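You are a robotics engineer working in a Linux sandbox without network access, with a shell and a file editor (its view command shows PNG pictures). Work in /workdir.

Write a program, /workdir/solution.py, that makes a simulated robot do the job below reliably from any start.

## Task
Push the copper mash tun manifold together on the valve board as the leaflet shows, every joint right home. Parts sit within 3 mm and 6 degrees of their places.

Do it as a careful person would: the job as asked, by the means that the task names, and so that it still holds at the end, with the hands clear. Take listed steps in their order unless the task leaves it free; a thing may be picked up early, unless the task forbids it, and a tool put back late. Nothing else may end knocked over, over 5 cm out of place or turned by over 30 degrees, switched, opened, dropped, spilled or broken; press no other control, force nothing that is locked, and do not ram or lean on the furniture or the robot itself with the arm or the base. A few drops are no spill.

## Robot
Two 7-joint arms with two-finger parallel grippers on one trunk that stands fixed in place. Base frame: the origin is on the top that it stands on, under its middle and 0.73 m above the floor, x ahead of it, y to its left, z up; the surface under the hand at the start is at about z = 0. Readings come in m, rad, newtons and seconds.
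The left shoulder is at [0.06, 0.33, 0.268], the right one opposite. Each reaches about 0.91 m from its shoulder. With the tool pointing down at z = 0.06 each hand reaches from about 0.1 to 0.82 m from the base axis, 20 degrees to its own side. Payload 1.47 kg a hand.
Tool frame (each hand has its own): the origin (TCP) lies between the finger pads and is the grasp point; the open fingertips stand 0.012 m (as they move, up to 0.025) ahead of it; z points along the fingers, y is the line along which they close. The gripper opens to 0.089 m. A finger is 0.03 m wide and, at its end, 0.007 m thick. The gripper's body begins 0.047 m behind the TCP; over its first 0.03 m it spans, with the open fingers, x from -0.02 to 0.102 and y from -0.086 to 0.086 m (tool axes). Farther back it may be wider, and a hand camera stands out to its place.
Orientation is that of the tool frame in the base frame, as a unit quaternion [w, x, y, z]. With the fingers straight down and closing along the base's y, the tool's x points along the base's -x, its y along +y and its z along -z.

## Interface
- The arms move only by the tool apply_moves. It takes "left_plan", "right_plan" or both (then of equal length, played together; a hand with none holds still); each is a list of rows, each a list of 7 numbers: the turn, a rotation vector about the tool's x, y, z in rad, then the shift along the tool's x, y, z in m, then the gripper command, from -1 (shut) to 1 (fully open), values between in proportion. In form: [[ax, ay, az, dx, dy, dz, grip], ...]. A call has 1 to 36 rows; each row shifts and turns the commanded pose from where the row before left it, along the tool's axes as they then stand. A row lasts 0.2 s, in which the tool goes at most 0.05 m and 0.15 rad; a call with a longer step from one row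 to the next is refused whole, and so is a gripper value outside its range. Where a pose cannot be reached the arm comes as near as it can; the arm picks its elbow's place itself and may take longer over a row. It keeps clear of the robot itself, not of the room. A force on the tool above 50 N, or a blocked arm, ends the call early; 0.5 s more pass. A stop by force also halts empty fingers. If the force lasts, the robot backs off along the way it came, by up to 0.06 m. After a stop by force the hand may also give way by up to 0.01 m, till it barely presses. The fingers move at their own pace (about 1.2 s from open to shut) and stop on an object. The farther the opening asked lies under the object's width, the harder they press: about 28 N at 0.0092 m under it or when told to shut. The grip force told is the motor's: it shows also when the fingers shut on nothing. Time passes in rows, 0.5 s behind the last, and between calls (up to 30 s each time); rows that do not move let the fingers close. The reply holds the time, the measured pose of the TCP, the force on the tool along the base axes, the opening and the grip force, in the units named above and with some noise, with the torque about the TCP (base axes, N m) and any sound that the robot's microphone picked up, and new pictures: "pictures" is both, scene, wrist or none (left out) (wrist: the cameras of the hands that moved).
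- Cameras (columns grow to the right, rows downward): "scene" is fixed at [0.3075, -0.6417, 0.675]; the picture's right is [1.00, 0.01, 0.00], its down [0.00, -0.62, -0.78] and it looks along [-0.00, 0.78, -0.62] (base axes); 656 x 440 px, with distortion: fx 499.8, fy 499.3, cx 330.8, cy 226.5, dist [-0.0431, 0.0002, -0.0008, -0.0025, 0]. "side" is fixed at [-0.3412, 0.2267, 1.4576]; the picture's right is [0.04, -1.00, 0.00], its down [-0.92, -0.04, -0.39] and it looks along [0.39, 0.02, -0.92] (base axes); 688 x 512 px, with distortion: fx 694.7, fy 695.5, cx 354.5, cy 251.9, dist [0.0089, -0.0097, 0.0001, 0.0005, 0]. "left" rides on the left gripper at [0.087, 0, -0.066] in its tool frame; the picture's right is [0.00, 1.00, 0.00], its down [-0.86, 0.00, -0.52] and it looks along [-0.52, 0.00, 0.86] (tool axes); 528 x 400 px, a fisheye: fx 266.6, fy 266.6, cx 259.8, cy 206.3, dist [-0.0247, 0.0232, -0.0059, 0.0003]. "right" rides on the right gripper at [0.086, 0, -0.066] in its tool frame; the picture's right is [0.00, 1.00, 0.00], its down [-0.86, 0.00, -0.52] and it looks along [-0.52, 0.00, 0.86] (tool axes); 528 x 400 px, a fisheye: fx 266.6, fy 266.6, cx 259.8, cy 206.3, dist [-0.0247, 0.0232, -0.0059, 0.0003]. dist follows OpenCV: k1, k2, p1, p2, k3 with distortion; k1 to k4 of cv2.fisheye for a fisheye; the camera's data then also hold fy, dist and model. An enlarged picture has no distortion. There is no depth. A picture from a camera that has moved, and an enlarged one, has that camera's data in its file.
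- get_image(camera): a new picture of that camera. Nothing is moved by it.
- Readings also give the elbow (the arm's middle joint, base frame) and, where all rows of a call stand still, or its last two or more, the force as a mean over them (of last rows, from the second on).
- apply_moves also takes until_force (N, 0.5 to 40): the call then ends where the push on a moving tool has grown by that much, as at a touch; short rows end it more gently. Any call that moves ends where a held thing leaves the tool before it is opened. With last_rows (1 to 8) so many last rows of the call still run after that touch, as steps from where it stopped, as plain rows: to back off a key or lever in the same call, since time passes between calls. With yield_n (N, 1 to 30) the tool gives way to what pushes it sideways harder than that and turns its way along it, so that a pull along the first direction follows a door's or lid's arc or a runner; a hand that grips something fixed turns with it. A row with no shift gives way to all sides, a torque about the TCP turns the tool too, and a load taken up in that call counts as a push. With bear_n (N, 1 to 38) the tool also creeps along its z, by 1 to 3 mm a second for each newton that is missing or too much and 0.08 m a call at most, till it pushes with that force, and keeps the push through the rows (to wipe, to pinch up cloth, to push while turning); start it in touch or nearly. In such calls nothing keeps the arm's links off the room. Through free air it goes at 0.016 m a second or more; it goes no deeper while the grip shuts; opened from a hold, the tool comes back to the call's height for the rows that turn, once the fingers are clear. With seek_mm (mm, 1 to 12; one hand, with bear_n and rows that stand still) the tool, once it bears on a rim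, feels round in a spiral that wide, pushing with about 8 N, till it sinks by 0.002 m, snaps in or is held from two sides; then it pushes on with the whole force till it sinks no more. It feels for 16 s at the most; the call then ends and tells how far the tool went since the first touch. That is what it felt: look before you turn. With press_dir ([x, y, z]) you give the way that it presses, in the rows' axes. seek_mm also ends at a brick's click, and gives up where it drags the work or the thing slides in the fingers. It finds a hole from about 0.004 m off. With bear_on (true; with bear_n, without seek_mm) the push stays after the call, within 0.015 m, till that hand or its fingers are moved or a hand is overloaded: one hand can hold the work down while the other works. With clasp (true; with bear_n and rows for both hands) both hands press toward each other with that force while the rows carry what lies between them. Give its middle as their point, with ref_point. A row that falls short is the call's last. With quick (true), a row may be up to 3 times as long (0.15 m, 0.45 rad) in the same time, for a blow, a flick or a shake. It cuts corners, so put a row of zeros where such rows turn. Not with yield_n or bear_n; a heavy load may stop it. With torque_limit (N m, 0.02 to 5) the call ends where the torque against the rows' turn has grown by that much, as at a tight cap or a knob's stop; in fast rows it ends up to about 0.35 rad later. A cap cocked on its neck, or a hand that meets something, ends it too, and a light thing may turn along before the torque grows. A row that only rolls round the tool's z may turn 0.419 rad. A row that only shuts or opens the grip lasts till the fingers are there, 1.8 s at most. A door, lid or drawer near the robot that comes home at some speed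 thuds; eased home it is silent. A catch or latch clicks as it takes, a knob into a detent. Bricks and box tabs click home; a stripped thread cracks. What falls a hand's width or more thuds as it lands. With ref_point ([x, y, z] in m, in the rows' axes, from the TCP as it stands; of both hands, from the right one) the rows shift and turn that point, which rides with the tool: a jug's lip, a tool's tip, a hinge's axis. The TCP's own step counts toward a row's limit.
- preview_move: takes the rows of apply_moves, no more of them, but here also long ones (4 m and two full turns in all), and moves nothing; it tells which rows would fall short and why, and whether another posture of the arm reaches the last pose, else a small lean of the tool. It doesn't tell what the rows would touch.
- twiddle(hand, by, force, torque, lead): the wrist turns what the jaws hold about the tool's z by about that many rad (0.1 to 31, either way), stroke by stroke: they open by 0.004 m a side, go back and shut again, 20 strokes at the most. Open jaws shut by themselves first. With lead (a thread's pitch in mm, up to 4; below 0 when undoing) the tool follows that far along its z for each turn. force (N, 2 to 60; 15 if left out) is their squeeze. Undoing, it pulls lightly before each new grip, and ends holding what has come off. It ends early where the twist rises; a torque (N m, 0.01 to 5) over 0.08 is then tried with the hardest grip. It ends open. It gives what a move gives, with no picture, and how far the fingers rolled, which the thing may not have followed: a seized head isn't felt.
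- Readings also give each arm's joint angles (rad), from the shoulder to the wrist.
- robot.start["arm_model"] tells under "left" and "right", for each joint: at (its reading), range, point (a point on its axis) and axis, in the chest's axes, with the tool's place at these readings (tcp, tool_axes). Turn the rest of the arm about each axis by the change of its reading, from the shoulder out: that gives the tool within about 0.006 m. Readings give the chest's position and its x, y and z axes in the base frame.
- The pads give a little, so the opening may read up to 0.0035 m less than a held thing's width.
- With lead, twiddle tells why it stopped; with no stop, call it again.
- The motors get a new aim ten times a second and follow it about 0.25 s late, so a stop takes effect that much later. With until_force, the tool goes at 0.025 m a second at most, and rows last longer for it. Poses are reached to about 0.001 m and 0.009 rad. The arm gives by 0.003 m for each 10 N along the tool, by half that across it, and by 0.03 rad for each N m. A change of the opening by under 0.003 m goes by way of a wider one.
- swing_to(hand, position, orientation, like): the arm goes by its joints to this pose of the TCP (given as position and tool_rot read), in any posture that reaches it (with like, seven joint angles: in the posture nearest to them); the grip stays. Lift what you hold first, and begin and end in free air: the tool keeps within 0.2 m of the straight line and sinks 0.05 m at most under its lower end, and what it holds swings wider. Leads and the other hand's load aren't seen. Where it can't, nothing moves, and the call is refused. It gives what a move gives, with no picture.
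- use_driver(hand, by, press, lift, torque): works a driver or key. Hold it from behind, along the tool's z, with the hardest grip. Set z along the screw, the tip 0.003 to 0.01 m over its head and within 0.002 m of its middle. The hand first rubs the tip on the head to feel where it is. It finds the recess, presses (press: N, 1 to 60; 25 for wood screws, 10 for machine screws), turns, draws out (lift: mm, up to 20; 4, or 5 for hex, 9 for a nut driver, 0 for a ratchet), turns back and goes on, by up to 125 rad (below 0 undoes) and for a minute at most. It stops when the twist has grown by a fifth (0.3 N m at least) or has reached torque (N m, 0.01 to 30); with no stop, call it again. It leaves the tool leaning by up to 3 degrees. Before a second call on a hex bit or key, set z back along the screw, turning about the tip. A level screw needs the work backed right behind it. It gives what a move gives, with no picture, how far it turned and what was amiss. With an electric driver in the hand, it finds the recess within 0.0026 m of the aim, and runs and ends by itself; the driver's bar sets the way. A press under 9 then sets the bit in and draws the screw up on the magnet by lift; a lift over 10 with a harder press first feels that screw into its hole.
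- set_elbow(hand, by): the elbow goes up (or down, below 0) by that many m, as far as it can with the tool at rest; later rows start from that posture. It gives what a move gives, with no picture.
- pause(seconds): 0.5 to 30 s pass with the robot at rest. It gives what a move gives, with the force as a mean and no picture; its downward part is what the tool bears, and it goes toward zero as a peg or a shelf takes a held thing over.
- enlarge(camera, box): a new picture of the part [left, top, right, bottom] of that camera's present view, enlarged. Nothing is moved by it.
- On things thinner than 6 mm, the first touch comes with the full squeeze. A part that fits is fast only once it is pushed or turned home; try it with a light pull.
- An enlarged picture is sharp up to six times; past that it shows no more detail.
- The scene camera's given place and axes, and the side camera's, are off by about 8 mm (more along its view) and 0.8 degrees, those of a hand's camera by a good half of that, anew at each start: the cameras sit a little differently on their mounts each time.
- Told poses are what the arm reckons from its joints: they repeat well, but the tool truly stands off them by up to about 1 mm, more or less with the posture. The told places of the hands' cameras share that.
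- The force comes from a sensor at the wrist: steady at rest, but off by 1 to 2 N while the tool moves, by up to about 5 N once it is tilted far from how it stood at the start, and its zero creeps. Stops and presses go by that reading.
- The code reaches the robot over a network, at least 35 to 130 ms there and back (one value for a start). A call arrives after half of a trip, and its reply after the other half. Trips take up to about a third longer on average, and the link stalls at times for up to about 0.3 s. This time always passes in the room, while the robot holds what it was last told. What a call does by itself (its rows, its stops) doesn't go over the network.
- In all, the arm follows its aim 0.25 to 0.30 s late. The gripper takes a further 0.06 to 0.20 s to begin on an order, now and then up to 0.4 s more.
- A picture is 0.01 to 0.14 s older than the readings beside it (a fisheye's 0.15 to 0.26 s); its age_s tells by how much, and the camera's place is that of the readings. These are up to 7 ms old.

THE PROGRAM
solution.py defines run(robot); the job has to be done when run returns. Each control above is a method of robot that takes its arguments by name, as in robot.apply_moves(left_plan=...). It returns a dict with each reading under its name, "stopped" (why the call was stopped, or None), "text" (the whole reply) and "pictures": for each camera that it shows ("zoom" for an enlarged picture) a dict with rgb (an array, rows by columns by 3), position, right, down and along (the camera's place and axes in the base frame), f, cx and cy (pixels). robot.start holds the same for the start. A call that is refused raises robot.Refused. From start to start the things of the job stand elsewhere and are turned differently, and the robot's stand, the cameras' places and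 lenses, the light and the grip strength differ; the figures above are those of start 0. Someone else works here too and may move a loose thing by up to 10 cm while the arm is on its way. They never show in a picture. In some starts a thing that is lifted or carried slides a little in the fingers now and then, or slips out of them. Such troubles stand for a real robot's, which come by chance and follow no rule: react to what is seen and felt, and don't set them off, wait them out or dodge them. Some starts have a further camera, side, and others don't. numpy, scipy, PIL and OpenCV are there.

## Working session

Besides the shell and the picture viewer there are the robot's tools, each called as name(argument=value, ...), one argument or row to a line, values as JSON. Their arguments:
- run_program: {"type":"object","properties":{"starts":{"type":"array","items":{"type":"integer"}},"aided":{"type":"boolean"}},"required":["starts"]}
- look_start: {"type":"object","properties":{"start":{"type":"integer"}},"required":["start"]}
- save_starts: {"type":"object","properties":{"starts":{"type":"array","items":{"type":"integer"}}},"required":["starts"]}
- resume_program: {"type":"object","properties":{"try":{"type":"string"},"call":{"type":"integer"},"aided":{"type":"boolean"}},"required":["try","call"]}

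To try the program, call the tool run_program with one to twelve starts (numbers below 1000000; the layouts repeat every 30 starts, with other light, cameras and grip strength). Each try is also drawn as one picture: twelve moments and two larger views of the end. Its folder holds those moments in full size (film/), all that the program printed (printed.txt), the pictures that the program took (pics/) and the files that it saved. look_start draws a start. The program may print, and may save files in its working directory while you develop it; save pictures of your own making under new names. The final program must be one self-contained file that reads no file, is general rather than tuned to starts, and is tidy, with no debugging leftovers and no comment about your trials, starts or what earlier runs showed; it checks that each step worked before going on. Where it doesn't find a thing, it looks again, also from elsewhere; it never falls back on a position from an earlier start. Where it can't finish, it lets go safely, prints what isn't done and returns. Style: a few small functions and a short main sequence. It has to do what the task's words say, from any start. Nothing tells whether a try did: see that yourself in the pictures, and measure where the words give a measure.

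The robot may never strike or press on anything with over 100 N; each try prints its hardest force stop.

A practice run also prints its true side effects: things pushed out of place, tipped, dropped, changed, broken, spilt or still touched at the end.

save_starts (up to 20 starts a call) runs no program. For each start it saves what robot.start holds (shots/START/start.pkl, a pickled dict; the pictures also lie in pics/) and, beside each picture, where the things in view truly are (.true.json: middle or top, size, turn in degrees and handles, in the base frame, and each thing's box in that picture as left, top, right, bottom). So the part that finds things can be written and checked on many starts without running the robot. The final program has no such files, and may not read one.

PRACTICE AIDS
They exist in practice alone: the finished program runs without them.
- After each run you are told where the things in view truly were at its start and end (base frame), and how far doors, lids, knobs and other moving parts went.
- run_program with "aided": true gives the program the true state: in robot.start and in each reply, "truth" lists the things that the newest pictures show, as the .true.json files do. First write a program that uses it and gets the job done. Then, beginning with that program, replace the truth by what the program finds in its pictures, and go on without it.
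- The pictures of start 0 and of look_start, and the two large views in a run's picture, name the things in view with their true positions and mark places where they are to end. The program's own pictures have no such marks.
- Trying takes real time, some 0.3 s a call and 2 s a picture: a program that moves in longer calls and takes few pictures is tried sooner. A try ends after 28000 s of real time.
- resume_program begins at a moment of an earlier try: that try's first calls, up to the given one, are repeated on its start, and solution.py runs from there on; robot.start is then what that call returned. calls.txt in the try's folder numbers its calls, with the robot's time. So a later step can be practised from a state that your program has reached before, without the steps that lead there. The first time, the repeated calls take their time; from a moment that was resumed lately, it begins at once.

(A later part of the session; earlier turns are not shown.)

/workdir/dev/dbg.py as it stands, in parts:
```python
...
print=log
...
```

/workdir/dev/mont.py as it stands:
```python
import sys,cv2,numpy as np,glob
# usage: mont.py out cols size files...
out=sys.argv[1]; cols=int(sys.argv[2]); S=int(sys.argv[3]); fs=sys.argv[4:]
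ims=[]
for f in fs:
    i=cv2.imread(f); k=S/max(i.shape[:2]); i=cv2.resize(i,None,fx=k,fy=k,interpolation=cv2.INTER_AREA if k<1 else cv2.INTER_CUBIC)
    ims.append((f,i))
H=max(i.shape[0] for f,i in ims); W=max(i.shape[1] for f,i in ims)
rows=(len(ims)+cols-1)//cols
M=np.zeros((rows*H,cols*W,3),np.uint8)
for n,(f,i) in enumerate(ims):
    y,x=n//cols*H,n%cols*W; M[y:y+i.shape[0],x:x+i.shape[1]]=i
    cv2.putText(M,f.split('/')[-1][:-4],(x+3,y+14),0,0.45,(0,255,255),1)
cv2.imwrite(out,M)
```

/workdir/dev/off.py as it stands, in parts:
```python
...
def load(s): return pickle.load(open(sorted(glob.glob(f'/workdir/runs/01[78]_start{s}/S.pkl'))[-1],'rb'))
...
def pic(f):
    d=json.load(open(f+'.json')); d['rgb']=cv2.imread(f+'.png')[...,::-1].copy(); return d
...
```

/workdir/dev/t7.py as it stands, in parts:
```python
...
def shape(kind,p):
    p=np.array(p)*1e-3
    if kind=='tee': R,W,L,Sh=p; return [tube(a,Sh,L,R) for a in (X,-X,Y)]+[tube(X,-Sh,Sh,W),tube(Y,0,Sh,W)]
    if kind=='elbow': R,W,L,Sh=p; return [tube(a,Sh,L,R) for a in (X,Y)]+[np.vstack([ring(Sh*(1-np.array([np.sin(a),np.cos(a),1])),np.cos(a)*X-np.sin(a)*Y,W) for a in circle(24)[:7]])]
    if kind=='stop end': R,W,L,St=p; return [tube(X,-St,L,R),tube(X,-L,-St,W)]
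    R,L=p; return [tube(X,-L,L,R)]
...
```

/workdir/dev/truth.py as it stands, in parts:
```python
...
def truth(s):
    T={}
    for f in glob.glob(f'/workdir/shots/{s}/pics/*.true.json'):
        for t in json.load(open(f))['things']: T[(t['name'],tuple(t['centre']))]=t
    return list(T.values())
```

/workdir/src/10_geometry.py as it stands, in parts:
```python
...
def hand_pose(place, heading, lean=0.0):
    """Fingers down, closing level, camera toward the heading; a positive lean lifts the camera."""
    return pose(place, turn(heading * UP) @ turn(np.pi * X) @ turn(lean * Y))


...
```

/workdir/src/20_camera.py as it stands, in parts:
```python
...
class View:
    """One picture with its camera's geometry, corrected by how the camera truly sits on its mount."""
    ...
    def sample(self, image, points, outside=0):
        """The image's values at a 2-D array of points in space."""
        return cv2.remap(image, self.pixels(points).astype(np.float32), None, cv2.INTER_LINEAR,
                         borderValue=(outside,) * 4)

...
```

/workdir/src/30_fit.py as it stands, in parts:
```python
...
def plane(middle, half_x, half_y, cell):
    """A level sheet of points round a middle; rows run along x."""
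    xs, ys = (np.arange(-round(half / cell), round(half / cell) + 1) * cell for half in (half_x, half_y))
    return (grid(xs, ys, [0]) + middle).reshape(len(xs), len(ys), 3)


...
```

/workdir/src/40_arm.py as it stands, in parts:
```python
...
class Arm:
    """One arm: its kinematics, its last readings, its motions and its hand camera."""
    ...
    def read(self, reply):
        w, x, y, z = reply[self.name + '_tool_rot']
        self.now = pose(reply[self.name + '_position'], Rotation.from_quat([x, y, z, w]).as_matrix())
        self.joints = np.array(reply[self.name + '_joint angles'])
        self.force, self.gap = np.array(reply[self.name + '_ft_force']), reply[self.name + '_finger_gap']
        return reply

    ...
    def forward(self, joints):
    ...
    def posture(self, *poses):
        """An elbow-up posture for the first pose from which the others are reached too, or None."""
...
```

```bash
cd /workdir && cat dev/dbg.py dev/mk.sh dev/m1.py dev/e13.py; cat dev/truth.py
```

```text
# ================= dev wrapper
import pickle,time,os,traceback,builtins
np.set_printoptions(precision=4,suppress=True,linewidth=200)
D=dict(t=0,truth=[],n=0,calls=0,t0=time.time())
def log(*a):
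    with open('log.txt','a') as f: builtins.print(f"[{D['calls']} {D['t']:.0f}s]",*a,file=f)
print=log
def mm(v): return np.round(np.asarray(v)*1e3,1)
class Spy:
    def __init__(s,r): s._r=r; s.start=r.start; s.Refused=r.Refused; s.note(r.start)
    def note(s,r):
        D['t']=r.get('time',D['t']); t=r.get('truth')
        if t: D['truth']=t.get('things',t) if isinstance(t,dict) else t
    def __getattr__(s,n):
        f=getattr(s._r,n)
        def g(**k):
            D['calls']+=1
            try: r=f(**k)
            except s.Refused as e: log('  REFUSED',n,str(e)[:200]); raise
            s.note(r)
            if r.get('stopped'): log('  stop:',n,r['stopped'][:90])
            if n=='swing_to': log('  swing',k['hand'],np.round(k['position'],3))
            return r
        return g
def true_T(t):
    kind=t['name'].replace('copper ',''); yaw=t['yaw']+{'tee':180,'elbow':180,'short pipe':0,'valve board':180}.get(kind,90)
    T=flat(*t['centre'],np.radians(yaw))
    if kind=='valve board': return at_height(T,BOARD_TOP)@flat(0.0546,-0.0796)
    return T@flat(-0.00875*(kind=='elbow'),-0.00875*(kind in FITTINGS))
def versus(p):
    c=placed(p.T,(0.00875*(p.kind=='elbow'),0.00875*(p.kind in FITTINGS),0))
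    if not D['truth']: return ''
    t=min(D['truth'],key=lambda t:norm(np.array(t['centre'])-c))
    return f"| {t['name']} err {mm(c-t['centre'])} dyaw {(np.degrees(heading_of(p.T)-heading_of(true_T(t)))+180)%360-180:.1f} ttilt {t['tilt']}"
def show(p): return f"{p.kind} {p.place.round(4)} yaw {np.degrees(heading_of(p.T)):.0f} tilt {np.degrees(p.tilt):.1f} q {getattr(p,'quality',0):.2f} {versus(p)}" if p else None
def draw(v,things,tag):
    im=v.rgb[...,::-1].copy()
    for t in things:
        p,n=v.outline(t.solids(),[],0.005 if t.kind=='board' else 0.001)
        for x,y in v.pixels(p): cv2.circle(im,(int(x*16),int(y*16)),10,(0,255,0),-1,cv2.LINE_AA,4)
    os.makedirs('dbg',exist_ok=True); cv2.imwrite(f"dbg/{D['calls']:04d}_{tag}.jpg",im)
def wrap(owner,name,after):
    f=owner[name] if isinstance(owner,dict) else getattr(owner,name)
    def g(*a,**k):
        t=time.process_time(); r=f(*a,**k); after(r,time.process_time()-t,*a,**k); return r
    owner.__setitem__(name,g) if isinstance(owner,dict) else setattr(owner,name,g)
def _rec(r,dt,views,point,reach,others):
    if r or dt>0.1: log(f'  recognise{len(views)} {dt:.1f}s',show(r) or point.round(3))
    if len(views)>1 or (not r and dt>0.1): draw(views[0],[r] if r else [],'rec')
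    if len(views)>1 and (not r or r.quality<0.75): pickle.dump(([{k:x for k,x in v.__dict__.items() if k not in('logs','redness','brightness','blind')} for v in views],point,reach,[(o.kind,o.T) for o in others]),open(f"dbg/{D['calls']:04d}_rec.pkl",'wb'))
wrap(globals(),'recognise',_rec)
def _cal(r,dt,b,arm):
    t=[t for t in D['truth'] if t['name']=='valve board']
    log('calibrated',arm.name,mm(arm.mount),'board',b.board.place,np.degrees(heading_of(b.board.T)).round(2),'err',t and mm(b.board.place-true_T(t[0])[:3,3]),'leaflet',b.leaflet.place)
wrap(Bench,'calibrate',_cal)
def _fly(r,dt,b,arm,goal):
    q=arm.posture(goal)
    if q is not None and np.abs(q-arm.joints).max()>0.25: log('  posture differs',arm.name,q.round(2),arm.joints.round(2))
wrap(Bench,'fly',_fly)
_run=run
def run(robot):
    try: _run(Spy(robot))
    except Exception: log(traceback.format_exc())
    log('END real',round(time.time()-D['t0']),'cpu',round(time.process_time()))
cd /workdir; cat src/[0-9]*.py $* dev/dbg.py > solution.py; python3 -m py_compile solution.py
def run(robot):
    b=Bench(robot)
    for arm in b.arms: arm.move(at_height(arm.aim,max(0.34,arm.aim[2,3])))
    b.find_board()
    for arm in sorted(b.arms,key=lambda a:-a.distance(b.centre())): b.calibrate(arm)
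    b.survey(); print('found',len(b.loose))
    for p in sorted(b.loose,key=lambda p:p.place[1]):
        try:
            if p in b.loose: b.examine(p)
        except Trouble as e: print('TROUBLE',e)
def path(L,E,way,side=1,step=0.0012,**k):
    "way: (u,v,z mm, yaw deg) of the mouth centre; u=+y, v=+x"
    rows=[]; p0,R0=L.cp,L.cR
    for u,v,z,a in way:
        R=down(90+a*side); M=E+np.array([v*side,u,z])*1e-3
        p=M-R@np.array([0.031,0.00875,0.014]); rows+=L.rows(p,R,step,0.05,p0,R0); p0,R0=p,R
    r=L.play(rows,**k); L.cp,L.cR=p0,R0
    m=L.p+L.R@np.array([0.031,0.00875,0.014])-E
    return r,np.round(m[[1,0,2]]*1e3,1)
def run(robot):
    L=mk(robot,'left'); L.cR=down(90)
    E=np.array([0.4108,0.3108-0.0605,0.0306])
    for al,u1,dz in ((20,-1.2,0.2),(12,-0.8,0)):
      for dx,du,side in ((0,0,1),(1.5,0,1),(-1.5,0,1),(0,0.8,1),(0,-0.8,1),(0,0,-1)):
        e=E+np.array([dx,du,dz])*1e-3
        path(L,e,[(-9,3,0.5,al)],side,0.004)
        r,m=path(L,e,[(u1-2,3,0,al),(u1,2.5,0,al),(u1,-2,0,al),(2,-2,0,al*0.6),(5,-1,0,0),(8,0,0,0)],side)
        log(al,u1,dz,'|',dx,du,side,'mouth',m,L.F); show(snap(L,'x'))
        path(L,e,[(-4,0,0,0)],side,0.002);r=snap(L,'x'); t=near(r,'short pipe',E); E[1]=t['centre'][1]-0.023; show(r)
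import json,glob,numpy as np
def truth(s):
    T={}
    for f in glob.glob(f'/workdir/shots/{s}/pics/*.true.json'):
        for t in json.load(open(f))['things']: T[(t['name'],tuple(t['centre']))]=t
    return list(T.values())
```

```bash
cd /workdir && ls runs | tail -12; ls runs/018_start8 runs/018_start8/film; cat runs/018_start8/log.txt | cut -c1-220 | head -70; cat dev/off.py
```

```text
013_start5
014_start5
015_start5
016_start5
017_start0
017_start16
017_start8
017_start9
018_start0
018_start16
018_start8
018_start9
runs/018_start8:
calls.txt
dbg
film
film.png
log.txt
pics
printed.txt
solution.py

runs/018_start8/film:
00_0s.png
01_23s.png
02_41s.png
03_58s.png
04_78s.png
05_96s.png
06_115s.png
07_137s.png
08_162s.png
09_181s.png
10_217s.png
11_253s.png
[8 17s]   swing left [0.33 0.42 0.38]
[9 18s]   swing left [0.332 0.416 0.379]
[13 28s]   posture differs right [-0.78 -0.31  0.    1.92 -0.    1.53 -0.78] [-0.42 -0.33 -0.29  1.92 -0.09  1.54 -0.7 ]
[14 33s]   posture differs left [ 0.89 -0.15  0.    1.89 -0.21  1.56  2.25] [-0.49 -0.45  1.12  1.89  0.15  1.55  1.89]
[17 37s]   posture differs left [ 0.97 -0.12  0.    2.39 -0.35  0.87  1.7 ] [-0.26 -0.34  1.19  2.4   0.07  0.82  1.37]
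[20 41s]   posture differs left [ 0.97 -0.28  0.    2.3  -0.17  0.89  0.61] [ 0.17 -0.37  0.73  2.29  0.17  0.89  0.35]
[23 44s]   posture differs left [ 0.79 -0.16  0.    2.53  0.27  0.56 -0.78] [ 0.38 -0.18  0.41  2.52  0.39  0.58 -0.87]
[26 48s]   posture differs left [ 0.82  0.16  0.    2.01  0.33  0.96 -1.6 ] [ 0.42  0.17  0.42  2.01  0.24  0.94 -1.54]
[29 51s]   posture differs left [ 0.91  0.62  0.    0.93  0.24  1.72 -2.06] [ 0.65  0.67  0.51  0.92 -0.06  1.71 -1.92]
[31 52s] calibrated left [-3.9 -3.3  6.3 -0.1 -3.1 -2.1] board [ 0.2746 -0.323   0.0175] -90.91 err [ 0.2  0.2 -0. ] leaflet [ 0.527  -0.2692  0.    ]
[33 59s]   swing left [0.33 0.42 0.38]
[34 65s]   posture differs right [-0.05 -0.39  0.    2.11 -0.19  1.61  2.34] [-0.65 -0.45  0.47  2.12 -0.03  1.58  2.15]
[37 68s]   posture differs right [ 0.27 -0.52  0.    2.72 -0.32  1.    1.9 ] [-0.26 -0.6   0.52  2.73  0.01  0.96  1.62]
[43 77s]   posture differs right [-0.02 -0.82  0.    2.99  0.23  0.77 -0.79] [ 0.31 -0.87 -0.4   2.99 -0.22  0.77 -0.47]
[46 80s]   posture differs right [ 0.07 -0.51  0.    2.67  0.32  1.02 -1.78] [ 0.8  -0.67 -0.69  2.68 -0.16  0.99 -1.38]
[49 84s]   posture differs right [ 0.33 -0.29  0.    2.09  0.22  1.51 -2.24] [ 1.22 -0.42 -0.74  2.09 -0.03  1.48 -1.98]
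[51 85s] calibrated right [-3.  -0.4 -4.1 -1.7  4.6 -6.4] board [ 0.2737 -0.3236  0.0175] -90.9 err [-0.8 -0.4 -0. ] leaflet [ 0.527  -0.2692  0.    ]
[52 88s]   posture differs right [ 0.12 -0.72  0.    2.44  0.27  1.4  -1.5 ] [ 0.75 -0.83 -0.44  2.45 -0.07  1.35 -1.13]
[55 89s]   recognise1 0.4s drilled pipe [ 0.139  -0.0148  0.0102] yaw 48 tilt 0.8 q 0.89 | drilled pipe err [-1.  -0.8 -0.8] dyaw 179.4 ttilt 0
[55 89s]   recognise1 2.1s [ 0.141 -0.016  0.017]
[56 89s]   recognise1 2.3s drilled pipe [ 0.3674 -0.0643  0.0173] yaw 1 tilt 5.9 q 0.77 | drilled pipe err [-0.6 -2.3  6.3] dyaw 2.1 ttilt 163
[56 89s]   recognise1 2.0s [ 0.367 -0.063  0.017]
[57 89s]   recognise1 0.4s tee [ 0.1433 -0.2441  0.0135] yaw 51 tilt 1.1 q 0.90 | copper tee err [-0.5 -1.6 -0.5] dyaw -0.5 ttilt 0
[58 89s]   recognise1 0.3s stop end [ 0.5203 -0.0079  0.013 ] yaw 5 tilt 1.8 q 0.80 | stop end err [-0.7  0.1 -1. ] dyaw 1.7 ttilt 0
[59 100s]   posture differs right [-0.79 -0.31  0.    1.92 -0.    1.53 -0.79] [ 0.17 -0.45 -0.72  1.91 -0.3   1.58 -0.5 ]
[61 104s]   stop: swing_to stopped (left hand): the arm was blocked (forearm on something outside); the commanded pos
[61 104s]   swing left [0.33  0.095 0.312]
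[64 105s]   recognise1 0.4s drilled pipe [0.4073 0.2211 0.0144] yaw 91 tilt 4.9 q 0.84 | drilled pipe err [-0.7  2.1 -2.6] dyaw 0.9 ttilt 12
[64 105s]   recognise1 2.0s [0.408 0.226 0.017]
[65 105s]   recognise1 0.4s drilled pipe [0.3888 0.1075 0.0162] yaw 1 tilt 2.1 q 0.94 | drilled pipe err [ 0.8  2.5 -3.8] dyaw 0.6 ttilt 4
[66 105s]   recognise1 0.2s stop end [0.4977 0.1432 0.0137] yaw 125 tilt 2.3 q 0.88 | stop end err [-1.3  1.2 -0.3] dyaw 1.5 ttilt 0
[67 105s]   recognise1 0.3s stop end [0.1703 0.2329 0.0117] yaw 80 tilt 1.0 q 0.92 | stop end err [-2.7  1.9 -2.3] dyaw -0.8 ttilt 0
[68 105s]   recognise1 0.3s stop end [0.3036 0.0667 0.0182] yaw -23 tilt 0.7 q 0.92 | stop end err [-0.4  1.7 -4.8] dyaw 0.0 ttilt 0
[70 111s]   stop: apply_moves stopped in row 2 (left hand): the arm was blocked (forearm on something outside); the comm
[71 113s]   stop: apply_moves stopped in row 3 (left hand): the arm was blocked (forearm on something outside); the comm
[76 121s]   swing left [0.33 0.42 0.38]
[77 125s]   posture differs right [ 0.32 -0.67  0.    2.39 -0.26  1.52  1.92] [-0.04 -0.7   0.26  2.4  -0.11  1.48  1.74]
[80 126s]   recognise1 2.0s tee [ 0.0608 -0.4273  0.0165] yaw -161 tilt 0.5 q 0.70 | copper tee err [0.7 0.4 2.4] dyaw -1.7 ttilt 0
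[81 126s]   recognise1 1.8s elbow [ 0.1158 -0.5882  0.0144] yaw -130 tilt 1.0 q 0.77 | copper elbow err [-0.1  0.5  0.5] dyaw 0.3 ttilt 0
[82 126s]   recognise1 0.3s short pipe [ 0.518  -0.5491  0.0083] yaw -165 tilt 3.5 q 0.93 | short pipe err [ 0.  -0.1 -2.7] dyaw -1.6 ttilt 0
[83 126s]   recognise1 0.3s short pipe [ 0.3905 -0.5544  0.0189] yaw 160 tilt 2.9 q 0.90 | short pipe err [-0.5  0.6 -1.1] dyaw -1.0 ttilt 0
[87 134s]   recognise1 0.3s tee [ 0.5052 -0.6728  0.0124] yaw -87 tilt 0.9 q 0.85 | copper tee err [-1.   1.6 -1.5] dyaw 0.9 ttilt 0
[87 134s]   recognise1 1.6s [ 0.515 -0.673  0.017]
[88 134s]   recognise1 0.3s short pipe [ 0.348  -0.6428  0.0156] yaw -106 tilt 5.8 q 0.88 | short pipe err [-1.   0.2 -4.4] dyaw -178.8 ttilt 0
[89 139s]   posture differs right [-0.87 -0.23  0.    2.1  -0.2   1.06  0.78] [-0.31 -0.26 -0.5   2.09 -0.35  1.11  0.9 ]
[91 140s] found 15
[92 143s]   posture differs right [-0.66  0.37  0.    1.77 -0.    1.   -0.66] [-0.36  0.39 -0.34  1.77  0.15  1.   -0.75]
[97 146s]   recognise2 0.7s tee [ 0.5049 -0.6743  0.0139] yaw -88 tilt 0.9 q 0.93 | copper tee err [-1.3  0.  -0. ] dyaw 0.3 ttilt 0
[98 149s]   posture differs right [-0.83 -0.05  0.    2.32 -0.    0.87 -0.83] [-0.43 -0.06 -0.39  2.32 -0.03  0.87 -0.8 ]
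[103 152s]   recognise2 0.5s short pipe [ 0.348  -0.6433  0.0205] yaw -105 tilt 2.4 q 0.91 | short pipe err [-1.  -0.3  0.5] dyaw -178.4 ttilt 0
[104 155s]   posture differs right [-1.36 -0.66  0.    2.83 -0.    0.97 -1.36] [-0.86 -0.75 -0.51  2.83 -0.4   1.03 -1.04]
[109 158s]   recognise2 0.6s elbow [ 0.1148 -0.5892  0.0135] yaw -130 tilt 1.9 q 0.91 | copper elbow err [-1.1 -0.5 -0.3] dyaw 0.1 ttilt 0
[115 166s]   recognise2 0.5s short pipe [ 0.3893 -0.5552  0.0192] yaw -19 tilt 1.7 q 0.93 | short pipe err [-1.7 -0.2 -0.8] dyaw -179.9 ttilt 0
[121 171s]   recognise2 0.5s short pipe [ 0.5164 -0.5494  0.0106] yaw 17 tilt 2.0 q 0.92 | short pipe err [-1.6 -0.4 -0.4] dyaw 179.7 ttilt 0
[127 181s]   recognise2 0.6s tee [ 0.0597 -0.4266  0.0142] yaw -160 tilt 1.4 q 0.88 | copper tee err [-0.3  1.2 -0. ] dyaw -0.6 ttilt 0
[128 185s]   posture differs right [ 1.17 -0.89  0.    2.92 -0.12  1.4   2.78] [ 0.6  -1.03  0.56  2.91  0.28  1.44  2.35]
[133 188s]   recognise2 0.6s tee [ 0.1425 -0.2423  0.0139] yaw 52 tilt 0.4 q 0.90 | copper tee err [-1.4  0.2 -0. ] dyaw -0.2 ttilt 0
[139 198s]   recognise2 0.6s drilled pipe [ 0.3679 -0.0623  0.0111] yaw -1 tilt 0.0 q 0.92 | drilled pipe err [-0.1 -0.3  0.1] dyaw 0.3 ttilt 163
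[140 205s]   posture differs right [ 1.33 -0.4   0.    2.65 -0.    0.89  2.37] [ 0.92 -0.44  0.4   2.66  0.21  0.9   2.21]
[145 208s]   recognise2 2.9s drilled pipe [ 0.1393 -0.0138  0.0108] yaw 49 tilt 0.8 q 0.71 | drilled pipe err [-0.7  0.2 -0.2] dyaw -179.8 ttilt 0
[151 217s]   recognise2 0.4s stop end [ 0.5197 -0.0083  0.013 ] yaw 4 tilt 3.2 q 0.88 | stop end err [-1.3 -0.3 -1. ] dyaw 1.4 ttilt 0
[152 223s]   posture differs right [-0.79 -0.31  0.    1.92 -0.    1.53 -0.79] [-0.05 -0.39 -0.57  1.92 -0.21  1.56 -0.58]
[154 229s]   swing left [0.304 0.067 0.155]
[159 232s]   recognise2 0.5s stop end [0.3035 0.0646 0.0223] yaw -23 tilt 3.2 q 0.89 | stop end err [-0.5 -0.4 -0.7] dyaw 0.0 ttilt 0
[165 237s]   recognise2 2.9s drilled pipe [0.3862 0.1048 0.0199] yaw 0 tilt 1.1 q 0.78 | drilled pipe err [-1.8 -0.2 -0.1] dyaw 0.1 ttilt 4
[171 245s]   recognise2 0.4s stop end [0.4979 0.1412 0.0139] yaw 123 tilt 3.1 q 0.89 | stop end err [-1.1 -0.8 -0.1] dyaw -0.5 ttilt 0
[177 250s]   recognise2 0.5s drilled pipe [0.4069 0.2182 0.0168] yaw 91 tilt 5.4 q 0.87 | drilled pipe err [-1.1 -0.8 -0.2] dyaw 0.9 ttilt 12
[178 253s]   stop: apply_moves stopped in row 9 (left hand): the arm was blocked; the commanded pose is now the measured 
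[178 253s] TROUBLE a move was cut short
[178 253s] END real 259 cpu 33
import glob,pickle,sys,os,time
for f in sorted(glob.glob('/workdir/src/[0-8]*.py')): exec(compile(open(f).read(),f,'exec'))
np.set_printoptions(precision=4,suppress=True,linewidth=170)
def load(s): return pickle.load(open(sorted(glob.glob(f'/workdir/runs/01[78]_start{s}/S.pkl'))[-1],'rb'))
sys.path.insert(0,'/workdir/dev')
from truth import truth
def view(d,m): 
    T=d['now'] if 'now' in d else pose(d['p'],d['R'])
    return View(d['pic'],m,[placed(T,s) for s in hand_solids(d['gap'])])
def boardT(s):
    b=[t for t in truth(s) if t['name']=='valve board'][0]; y=np.radians(b['yaw']+180); T=flat(*b['centre'][:2],BOARD_TOP,y)
    return T@flat(0.0546,-0.0796)
def calib(s,S,h,tags=('first','cal','survey')):
    m=np.zeros(6); V=[view(d,m) for d in S if d['hand']==h and d['tag'] in tags]
    b=Thing('board',boardT(s)); q=refine(b,V,PLANAR,reaches=(12,10,8,6,4,3,2,2,1.5,1.5),mount=m)
    return m,b,V,q
import json
def pic(f):
    d=json.load(open(f+'.json')); d['rgb']=cv2.imread(f+'.png')[...,::-1].copy(); return d
def draw(v,things,k=1,others=()):
    im=cv2.resize(v.rgb[...,::-1].copy(),None,fx=k,fy=k,interpolation=cv2.INTER_CUBIC)
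    for t in things:
        p,n=v.outline(t.solids(),[],0.005 if t.kind=='board' else 0.0007)
        for x,y in (v.pixels(p)+0.5)*k-0.5: cv2.circle(im,(int(x*16),int(y*16)),12,(0,255,0),-1,cv2.LINE_AA,4)
    return im
def sheet_of(ims,cols,size,out='/tmp/m.png'):
    cells=[]
    for im in ims:
        k=size/max(im.shape[:2]); im=cv2.resize(im,None,fx=k,fy=k,interpolation=cv2.INTER_AREA); c=np.zeros((size,size,3),np.uint8); c[:im.shape[0],:im.shape[1]]=im[:size,:size]; cells.append(c)
    while len(cells)%cols: cells.append(np.zeros_like(cells[0]))
    cv2.imwrite(out,np.vstack([np.hstack(cells[i:i+cols]) for i in range(0,len(cells),cols)]))
```

View /workdir/start0/pics/000_scene.png

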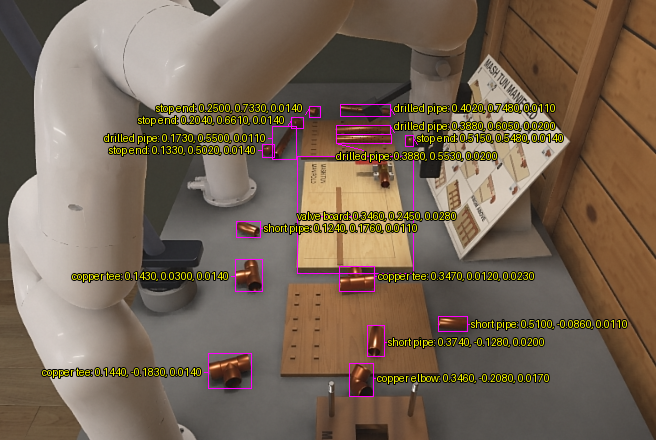

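```bash
cd /workdir && python3 dev/mont.py /tmp/m.png 2 700 runs/018_start8/film/05_96s.png runs/018_start8/film/06_115s.png runs/018_start8/film/11_253s.png runs/018_start8/film/00_0s.png; sed -n 58,76p runs/018_start8/calls.txt | cut -c1-250; ls shots/8/pics
```

```text
58 96.3 s enlarge
59 99.5 s apply_moves
60 103.0 s apply_moves
61 104.2 s swing_to
62 105.3 s pause
63 105.3 s get_image
64 105.5 s enlarge
65 108.0 s enlarge
66 108.4 s enlarge
67 108.7 s enlarge
68 109.0 s enlarge
69 109.3 s enlarge
70 111.0 s apply_moves
71 112.9 s apply_moves
72 114.7 s apply_moves
73 115.8 s pause
74 115.8 s get_image
75 120.1 s apply_moves
76 120.9 s swing_to
000_left.json
000_left.png
000_left.true.json
000_right.json
000_right.png
000_right.true.json
000_scene.json
000_scene.png
000_scene.true.json
000_side.json
000_side.png
000_side.true.json
```

View /tmp/m.png

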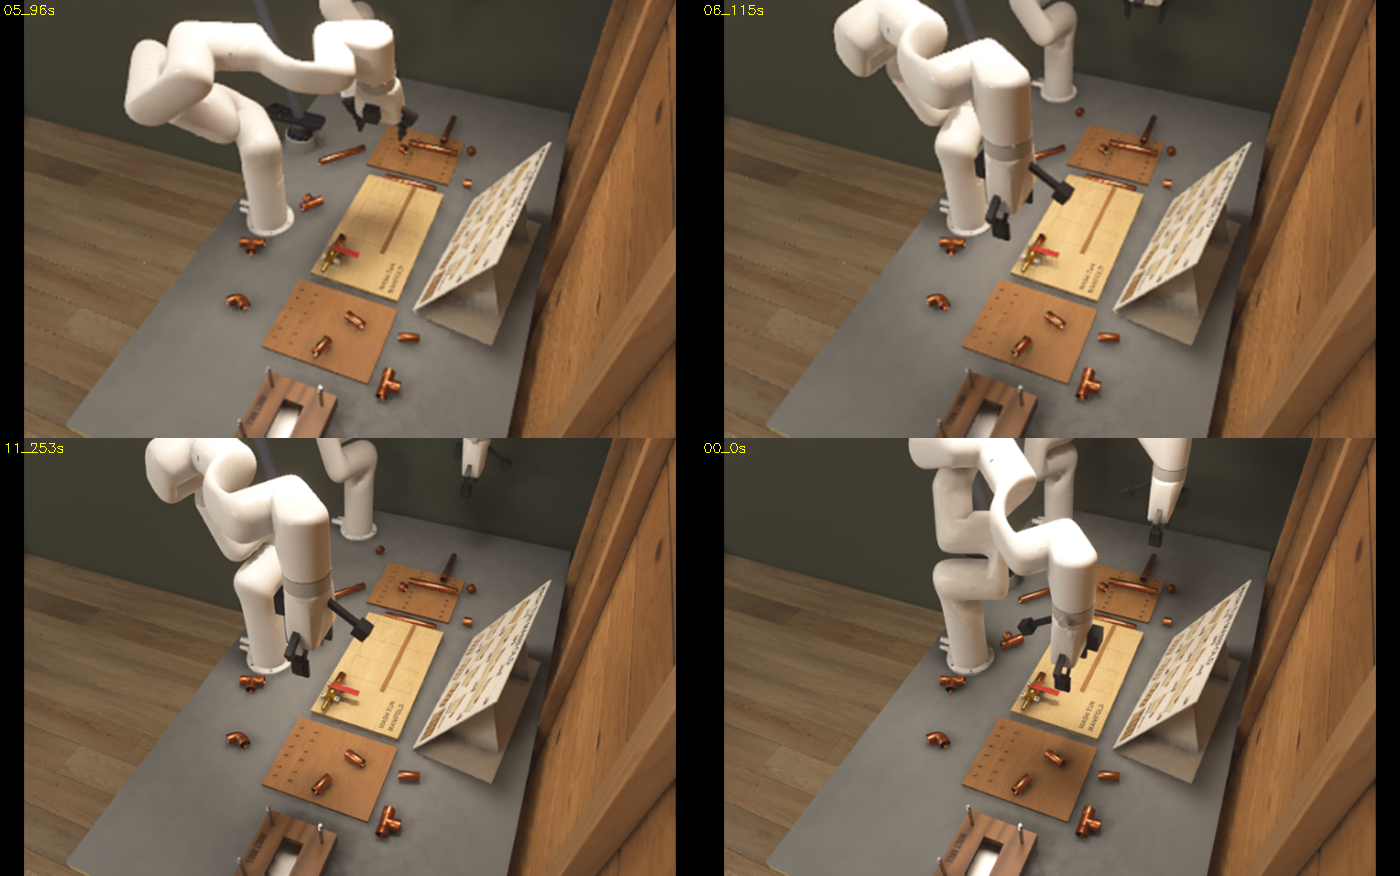

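```bash
cd /workdir && cat > /tmp/w.py <<'E'
exec(open('/workdir/dev/off.py').read())
ims=[]
for s in range(20):
    b=[t for t in truth(s) if t['name']=='valve board'][0]
    S=pickle.load(open(f'shots/{s}/start.pkl','rb'))
    print(s,b['centre'],b['yaw'],list(S['pictures']),np.round(S['left_position'],2),np.round(S['right_position'],2),np.round(S['left_joint angles'],1))
E
python3 /tmp/w.py; python3 dev/mont.py /tmp/m.png 2 700 shots/8/pics/000_side.png shots/8/pics/000_scene.png shots/8/pics/000_left.png runs/018_start8/pics/$(ls runs/018_start8/pics | grep left.png | sed -n 9p)
```

```text
0 [0.346, 0.245, 0.028] -90.0 ['scene', 'right', 'left', 'side'] [0.37 0.51 0.35] [0.46 0.07 0.25] [-0.9 -0.4  0.3  2.1  0.1  1.5  2.5]
1 [0.346, 0.345, 0.028] -90.0 ['scene', 'right', 'left', 'side'] [0.41 0.49 0.32] [0.45 0.09 0.25] [-0.8 -0.3  0.3  2.1  0.1  1.3  2.6]
2 [0.35, 0.346, 0.028] -90.0 ['scene', 'right', 'left', 'side'] [0.07 0.73 0.35] [0.46 0.06 0.28] [-1.5 -0.3 -0.   2.  -0.   1.4  1.6]
3 [0.345, 0.052, 0.028] -89.0 ['scene', 'right', 'left', 'side'] [0.41 0.22 0.27] [ 0.45 -0.12  0.27] [ 0.6 -0.4 -0.3  2.3 -0.1  1.2 -2.7]
4 [0.346, 0.045, 0.028] -90.0 ['scene', 'right', 'left', 'side'] [0.37 0.14 0.35] [ 0.37 -0.14  0.35] [ 1.1 -0.4 -0.4  2.1 -0.2  1.5 -2.4]
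5 [0.332, 0.254, 0.028] -90.0 ['scene', 'right', 'left', 'side'] [0.37 0.53 0.35] [0.5  0.   0.26] [-1.  -0.4  0.3  2.1  0.1  1.5  2.4]
6 [0.328, -0.263, 0.028] -93.0 ['scene', 'right', 'left', 'side'] [ 0.46 -0.02  0.32] [ 0.37 -0.53  0.35] [ 0.6  0.2  0.1  1.5 -0.   1.4 -2.4]
7 [0.341, 0.051, 0.028] -91.0 ['scene', 'right', 'left', 'side'] [0.37 0.13 0.34] [ 0.35 -0.17  0.33] [ 1.1 -0.4 -0.4  2.1 -0.2  1.4 -2.4]
8 [0.355, -0.27, 0.028] 89.0 ['scene', 'right', 'left', 'side'] [ 0.46 -0.02  0.31] [ 0.4  -0.5   0.26] [ 0.5  0.2  0.2  1.6 -0.   1.4 -2.4]
9 [0.337, 0.054, 0.028] -90.0 ['scene', 'right', 'left', 'side'] [0.46 0.22 0.26] [ 0.45 -0.11  0.25] [ 1.5 -0.4 -1.   2.1 -0.4  1.3 -2.5]
10 [0.296, 0.045, 0.028] -90.0 ['scene', 'right', 'left', 'side'] [0.42 0.19 0.27] [ 0.37 -0.14  0.31] [ 0.7 -0.3 -0.3  2.2 -0.1  1.2 -2.7]
11 [0.351, 0.158, 0.028] -87.0 ['scene', 'right', 'left', 'side'] [0.47 0.42 0.25] [ 0.39 -0.05  0.33] [-0.6 -0.2  0.4  2.2  0.1  1.2  2.9]
12 [0.342, 0.248, 0.028] -88.0 ['scene', 'right', 'left', 'side'] [0.07 0.73 0.35] [0.46 0.03 0.26] [-1.5 -0.3 -0.   2.  -0.   1.4  1.6]
13 [0.349, -0.167, 0.028] -92.0 ['scene', 'right', 'left', 'side'] [ 0.39 -0.03  0.28] [ 0.39 -0.51  0.35] [ 0.8  0.   0.1  1.8 -0.   1.3 -2.3]
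14 [0.35, 0.349, 0.028] -90.0 ['scene', 'right', 'left', 'side'] [0.07 0.73 0.27] [0.46 0.   0.34] [-1.5 -0.3 -0.   2.2 -0.   1.2  1.6]
15 [0.338, -0.145, 0.028] -89.0 ['scene', 'right', 'left', 'side'] [ 0.39 -0.05  0.31] [ 0.42 -0.51  0.26] [ 0.8  0.1  0.1  1.7 -0.   1.3 -2.3]
16 [0.346, 0.156, 0.028] -94.0 ['scene', 'right', 'left', 'side'] [0.46 0.44 0.27] [ 0.39 -0.04  0.29] [-1.2 -0.3  0.8  2.1  0.2  1.2  2.7]
17 [0.35, 0.049, 0.028] -89.0 ['scene', 'right', 'left', 'side'] [0.44 0.15 0.24] [ 0.39 -0.24  0.33] [ 0.7 -0.2 -0.2  2.2 -0.   1.1 -2.7]
18 [0.346, 0.145, 0.028] -90.0 ['scene', 'right', 'left', 'side'] [0.42 0.48 0.28] [ 0.39 -0.03  0.32] [-0.7 -0.3  0.3  2.2  0.1  1.3  2.7]
19 [0.346, 0.245, 0.028] -90.0 ['scene', 'right', 'left', 'side'] [0.38 0.52 0.31] [0.46 0.08 0.29] [-0.7 -0.4  0.2  2.2  0.1  1.3  2.6]
```

View /tmp/m.png

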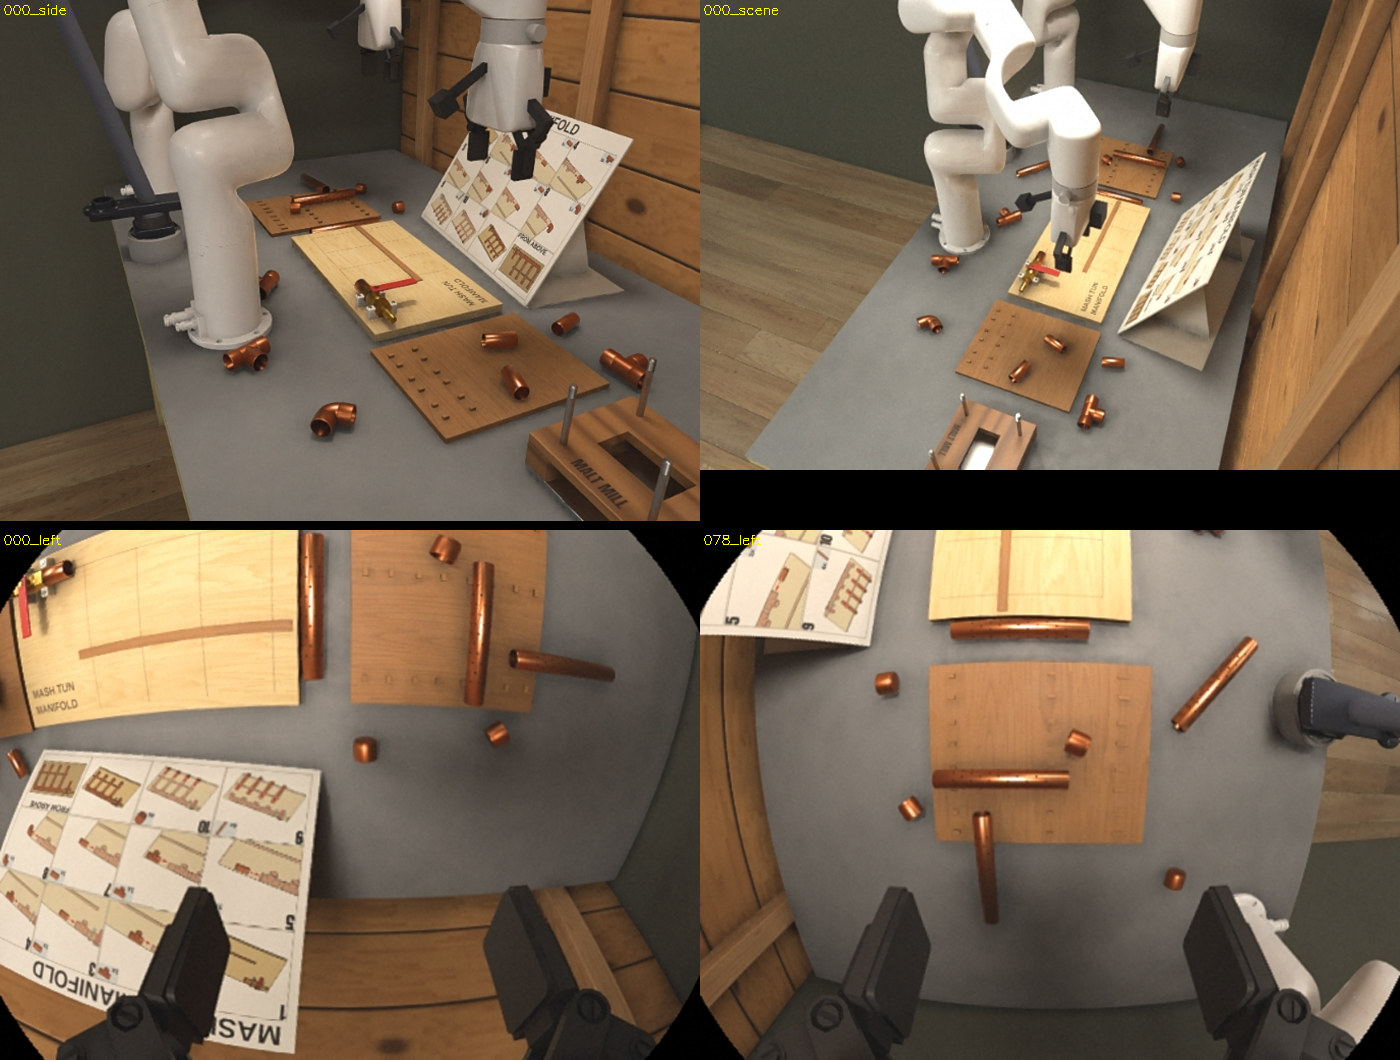

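```bash
cd /workdir && cat > /tmp/w.py <<'E'
exec(open('/workdir/dev/off.py').read())
def ground(d,uv,z=0):
    ray=np.array(d['along'])+np.array(d['right'])*(uv[0]-d['cx'])/d['f']+np.array(d['down'])*(uv[1]-d['cy'])/d['f']
    p=np.array(d['position']); return (p+ray*(z-p[2])/ray[2]).round(3)
d=pic('shots/8/pics/000_scene'); k=d['rgb'].shape[1]/700; print(d['rgb'].shape)
for uv in ((1090,78),(1285,128),(748,452),(1228,455)): print(ground(d,((uv[0]-700)*k,uv[1]*k)))
d=pic('shots/8/pics/000_side'); k=d['rgb'].shape[1]/700
for uv in ((395,150),(230,165)): print(ground(d,((uv[0])*k,uv[1]*k)))
class R: start=pickle.load(open('shots/8/start.pkl','rb'))
a=Arm(R,'left'); print(a.limits, a.pivots, a.spindles)
for T in (hand_pose((0.33,0.095,0.312),-np.pi/2,0.27),hand_pose((0.33,0.42,0.38),0),hand_pose((0.17,0.233,0.155),0,0.3),hand_pose((0.33,0.33,0.38),0)):
    q=a.posture(T); print(q); 
    if q is not None: print(a.forward(q)[1][[1,3,4,5]])
print(R.start['left_elbow'], a.forward(a.joints)[1])
E
python3 /tmp/w.py
```

```text
(440, 656, 3)
[0.096 0.47  0.   ]
[0.736 0.429 0.   ]
[-0.059 -0.977  0.   ]
[ 0.767 -0.647  0.   ]
[0.789 0.532 0.   ]
[0.278 0.583 0.   ]
[[-3.0543  3.0543]
 [-2.0246  2.0595]
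 [-3.0543  3.0543]
 [-0.0524  3.1591]
 [-3.0543  3.0543]
 [-1.6581  3.1067]
 [-3.0543  3.0543]] [[ 0.0601  0.33    0.2681]
 [ 0.0601  0.33    0.2681]
 [ 0.1104  0.2994  0.5552]
 [ 0.148   0.2643  0.5448]
 [ 0.4067  0.0271  0.5568]
 [ 0.4067  0.0271  0.5568]
 [ 0.4622 -0.0247  0.4598]] [[ 0.      0.     -1.    ]
 [ 0.5189  0.8548  0.    ]
 [-0.1718  0.1043 -0.9796]
 [ 0.6763  0.7355 -0.0403]
 [-0.718   0.6704  0.1871]
 [ 0.6824  0.7309 -0.0002]
 [ 0.0004 -0.0001  1.    ]]
[ 0.5814 -0.5473  0.      2.3566  0.2423  1.1916 -1.0636]
[[ 0.0601  0.33    0.2681]
 [-0.0299  0.3891  0.5456]
 [ 0.2636  0.1963  0.54  ]
 [ 0.2636  0.1963  0.54  ]]
[-0.3216 -0.6313  0.      2.1622 -0.      1.6104 -0.3217]
[[ 0.0601  0.33    0.2681]
 [-0.0637  0.2887  0.5356]
 [ 0.258   0.3959  0.6267]
 [ 0.258   0.3959  0.6267]]
None
[ 0.0002 -0.6795  0.      2.1914 -0.      1.6295  0.0001]
[[ 0.0601  0.33    0.2681]
 [-0.0832  0.33    0.529 ]
 [ 0.2542  0.33    0.6265]
 [ 0.2542  0.33    0.6265]]
[0.1479, 0.2641, 0.5452] [[ 0.0601  0.33    0.2681]
 [ 0.0601  0.33    0.2681]
 [ 0.1103  0.2994  0.5552]
 [ 0.1479  0.2643  0.5448]
 [ 0.4065  0.027   0.5572]
 [ 0.4065  0.027   0.5572]
 [ 0.4621 -0.025   0.4604]]
```

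```bash
cd /workdir && cat > /tmp/w.py <<'E'
exec(open('/workdir/dev/off.py').read())
ims=[]
for f in ['runs/018_start8/pics/078_left','shots/8/pics/000_left','shots/6/pics/000_left','shots/0/pics/000_left','shots/2/pics/000_left','shots/4/pics/000_left']:
    v=View(pic(f),np.zeros(6)); sh=plane((0.35,0.45,0),0.55,0.8,0.004); im=v.sample(v.rgb,sh)[...,::-1].copy()
    im=cv2.resize(im,None,fx=1.7,fy=1.7)
    for y in np.arange(-0.3,1.25,0.1):
        c=int((y+0.35)/0.004*1.7); cv2.line(im,(c,0),(c,12),(0,255,0),1); cv2.putText(im,f'{y:.1f}',(c-10,24),0,0.35,(0,255,0))
    for x in np.arange(-0.1,0.9,0.1):
        c=int((x+0.2)/0.004*1.7); cv2.line(im,(0,c),(12,c),(0,255,0),1); cv2.putText(im,f'{x:.1f}',(14,c+3),0,0.35,(0,255,0))
    ims.append(im)
cv2.imwrite('/tmp/m.png',np.vstack([np.hstack(ims[i:i+2]) for i in (0,2,4)]))
E
python3 /tmp/w.py
```

```text
(no output)
```

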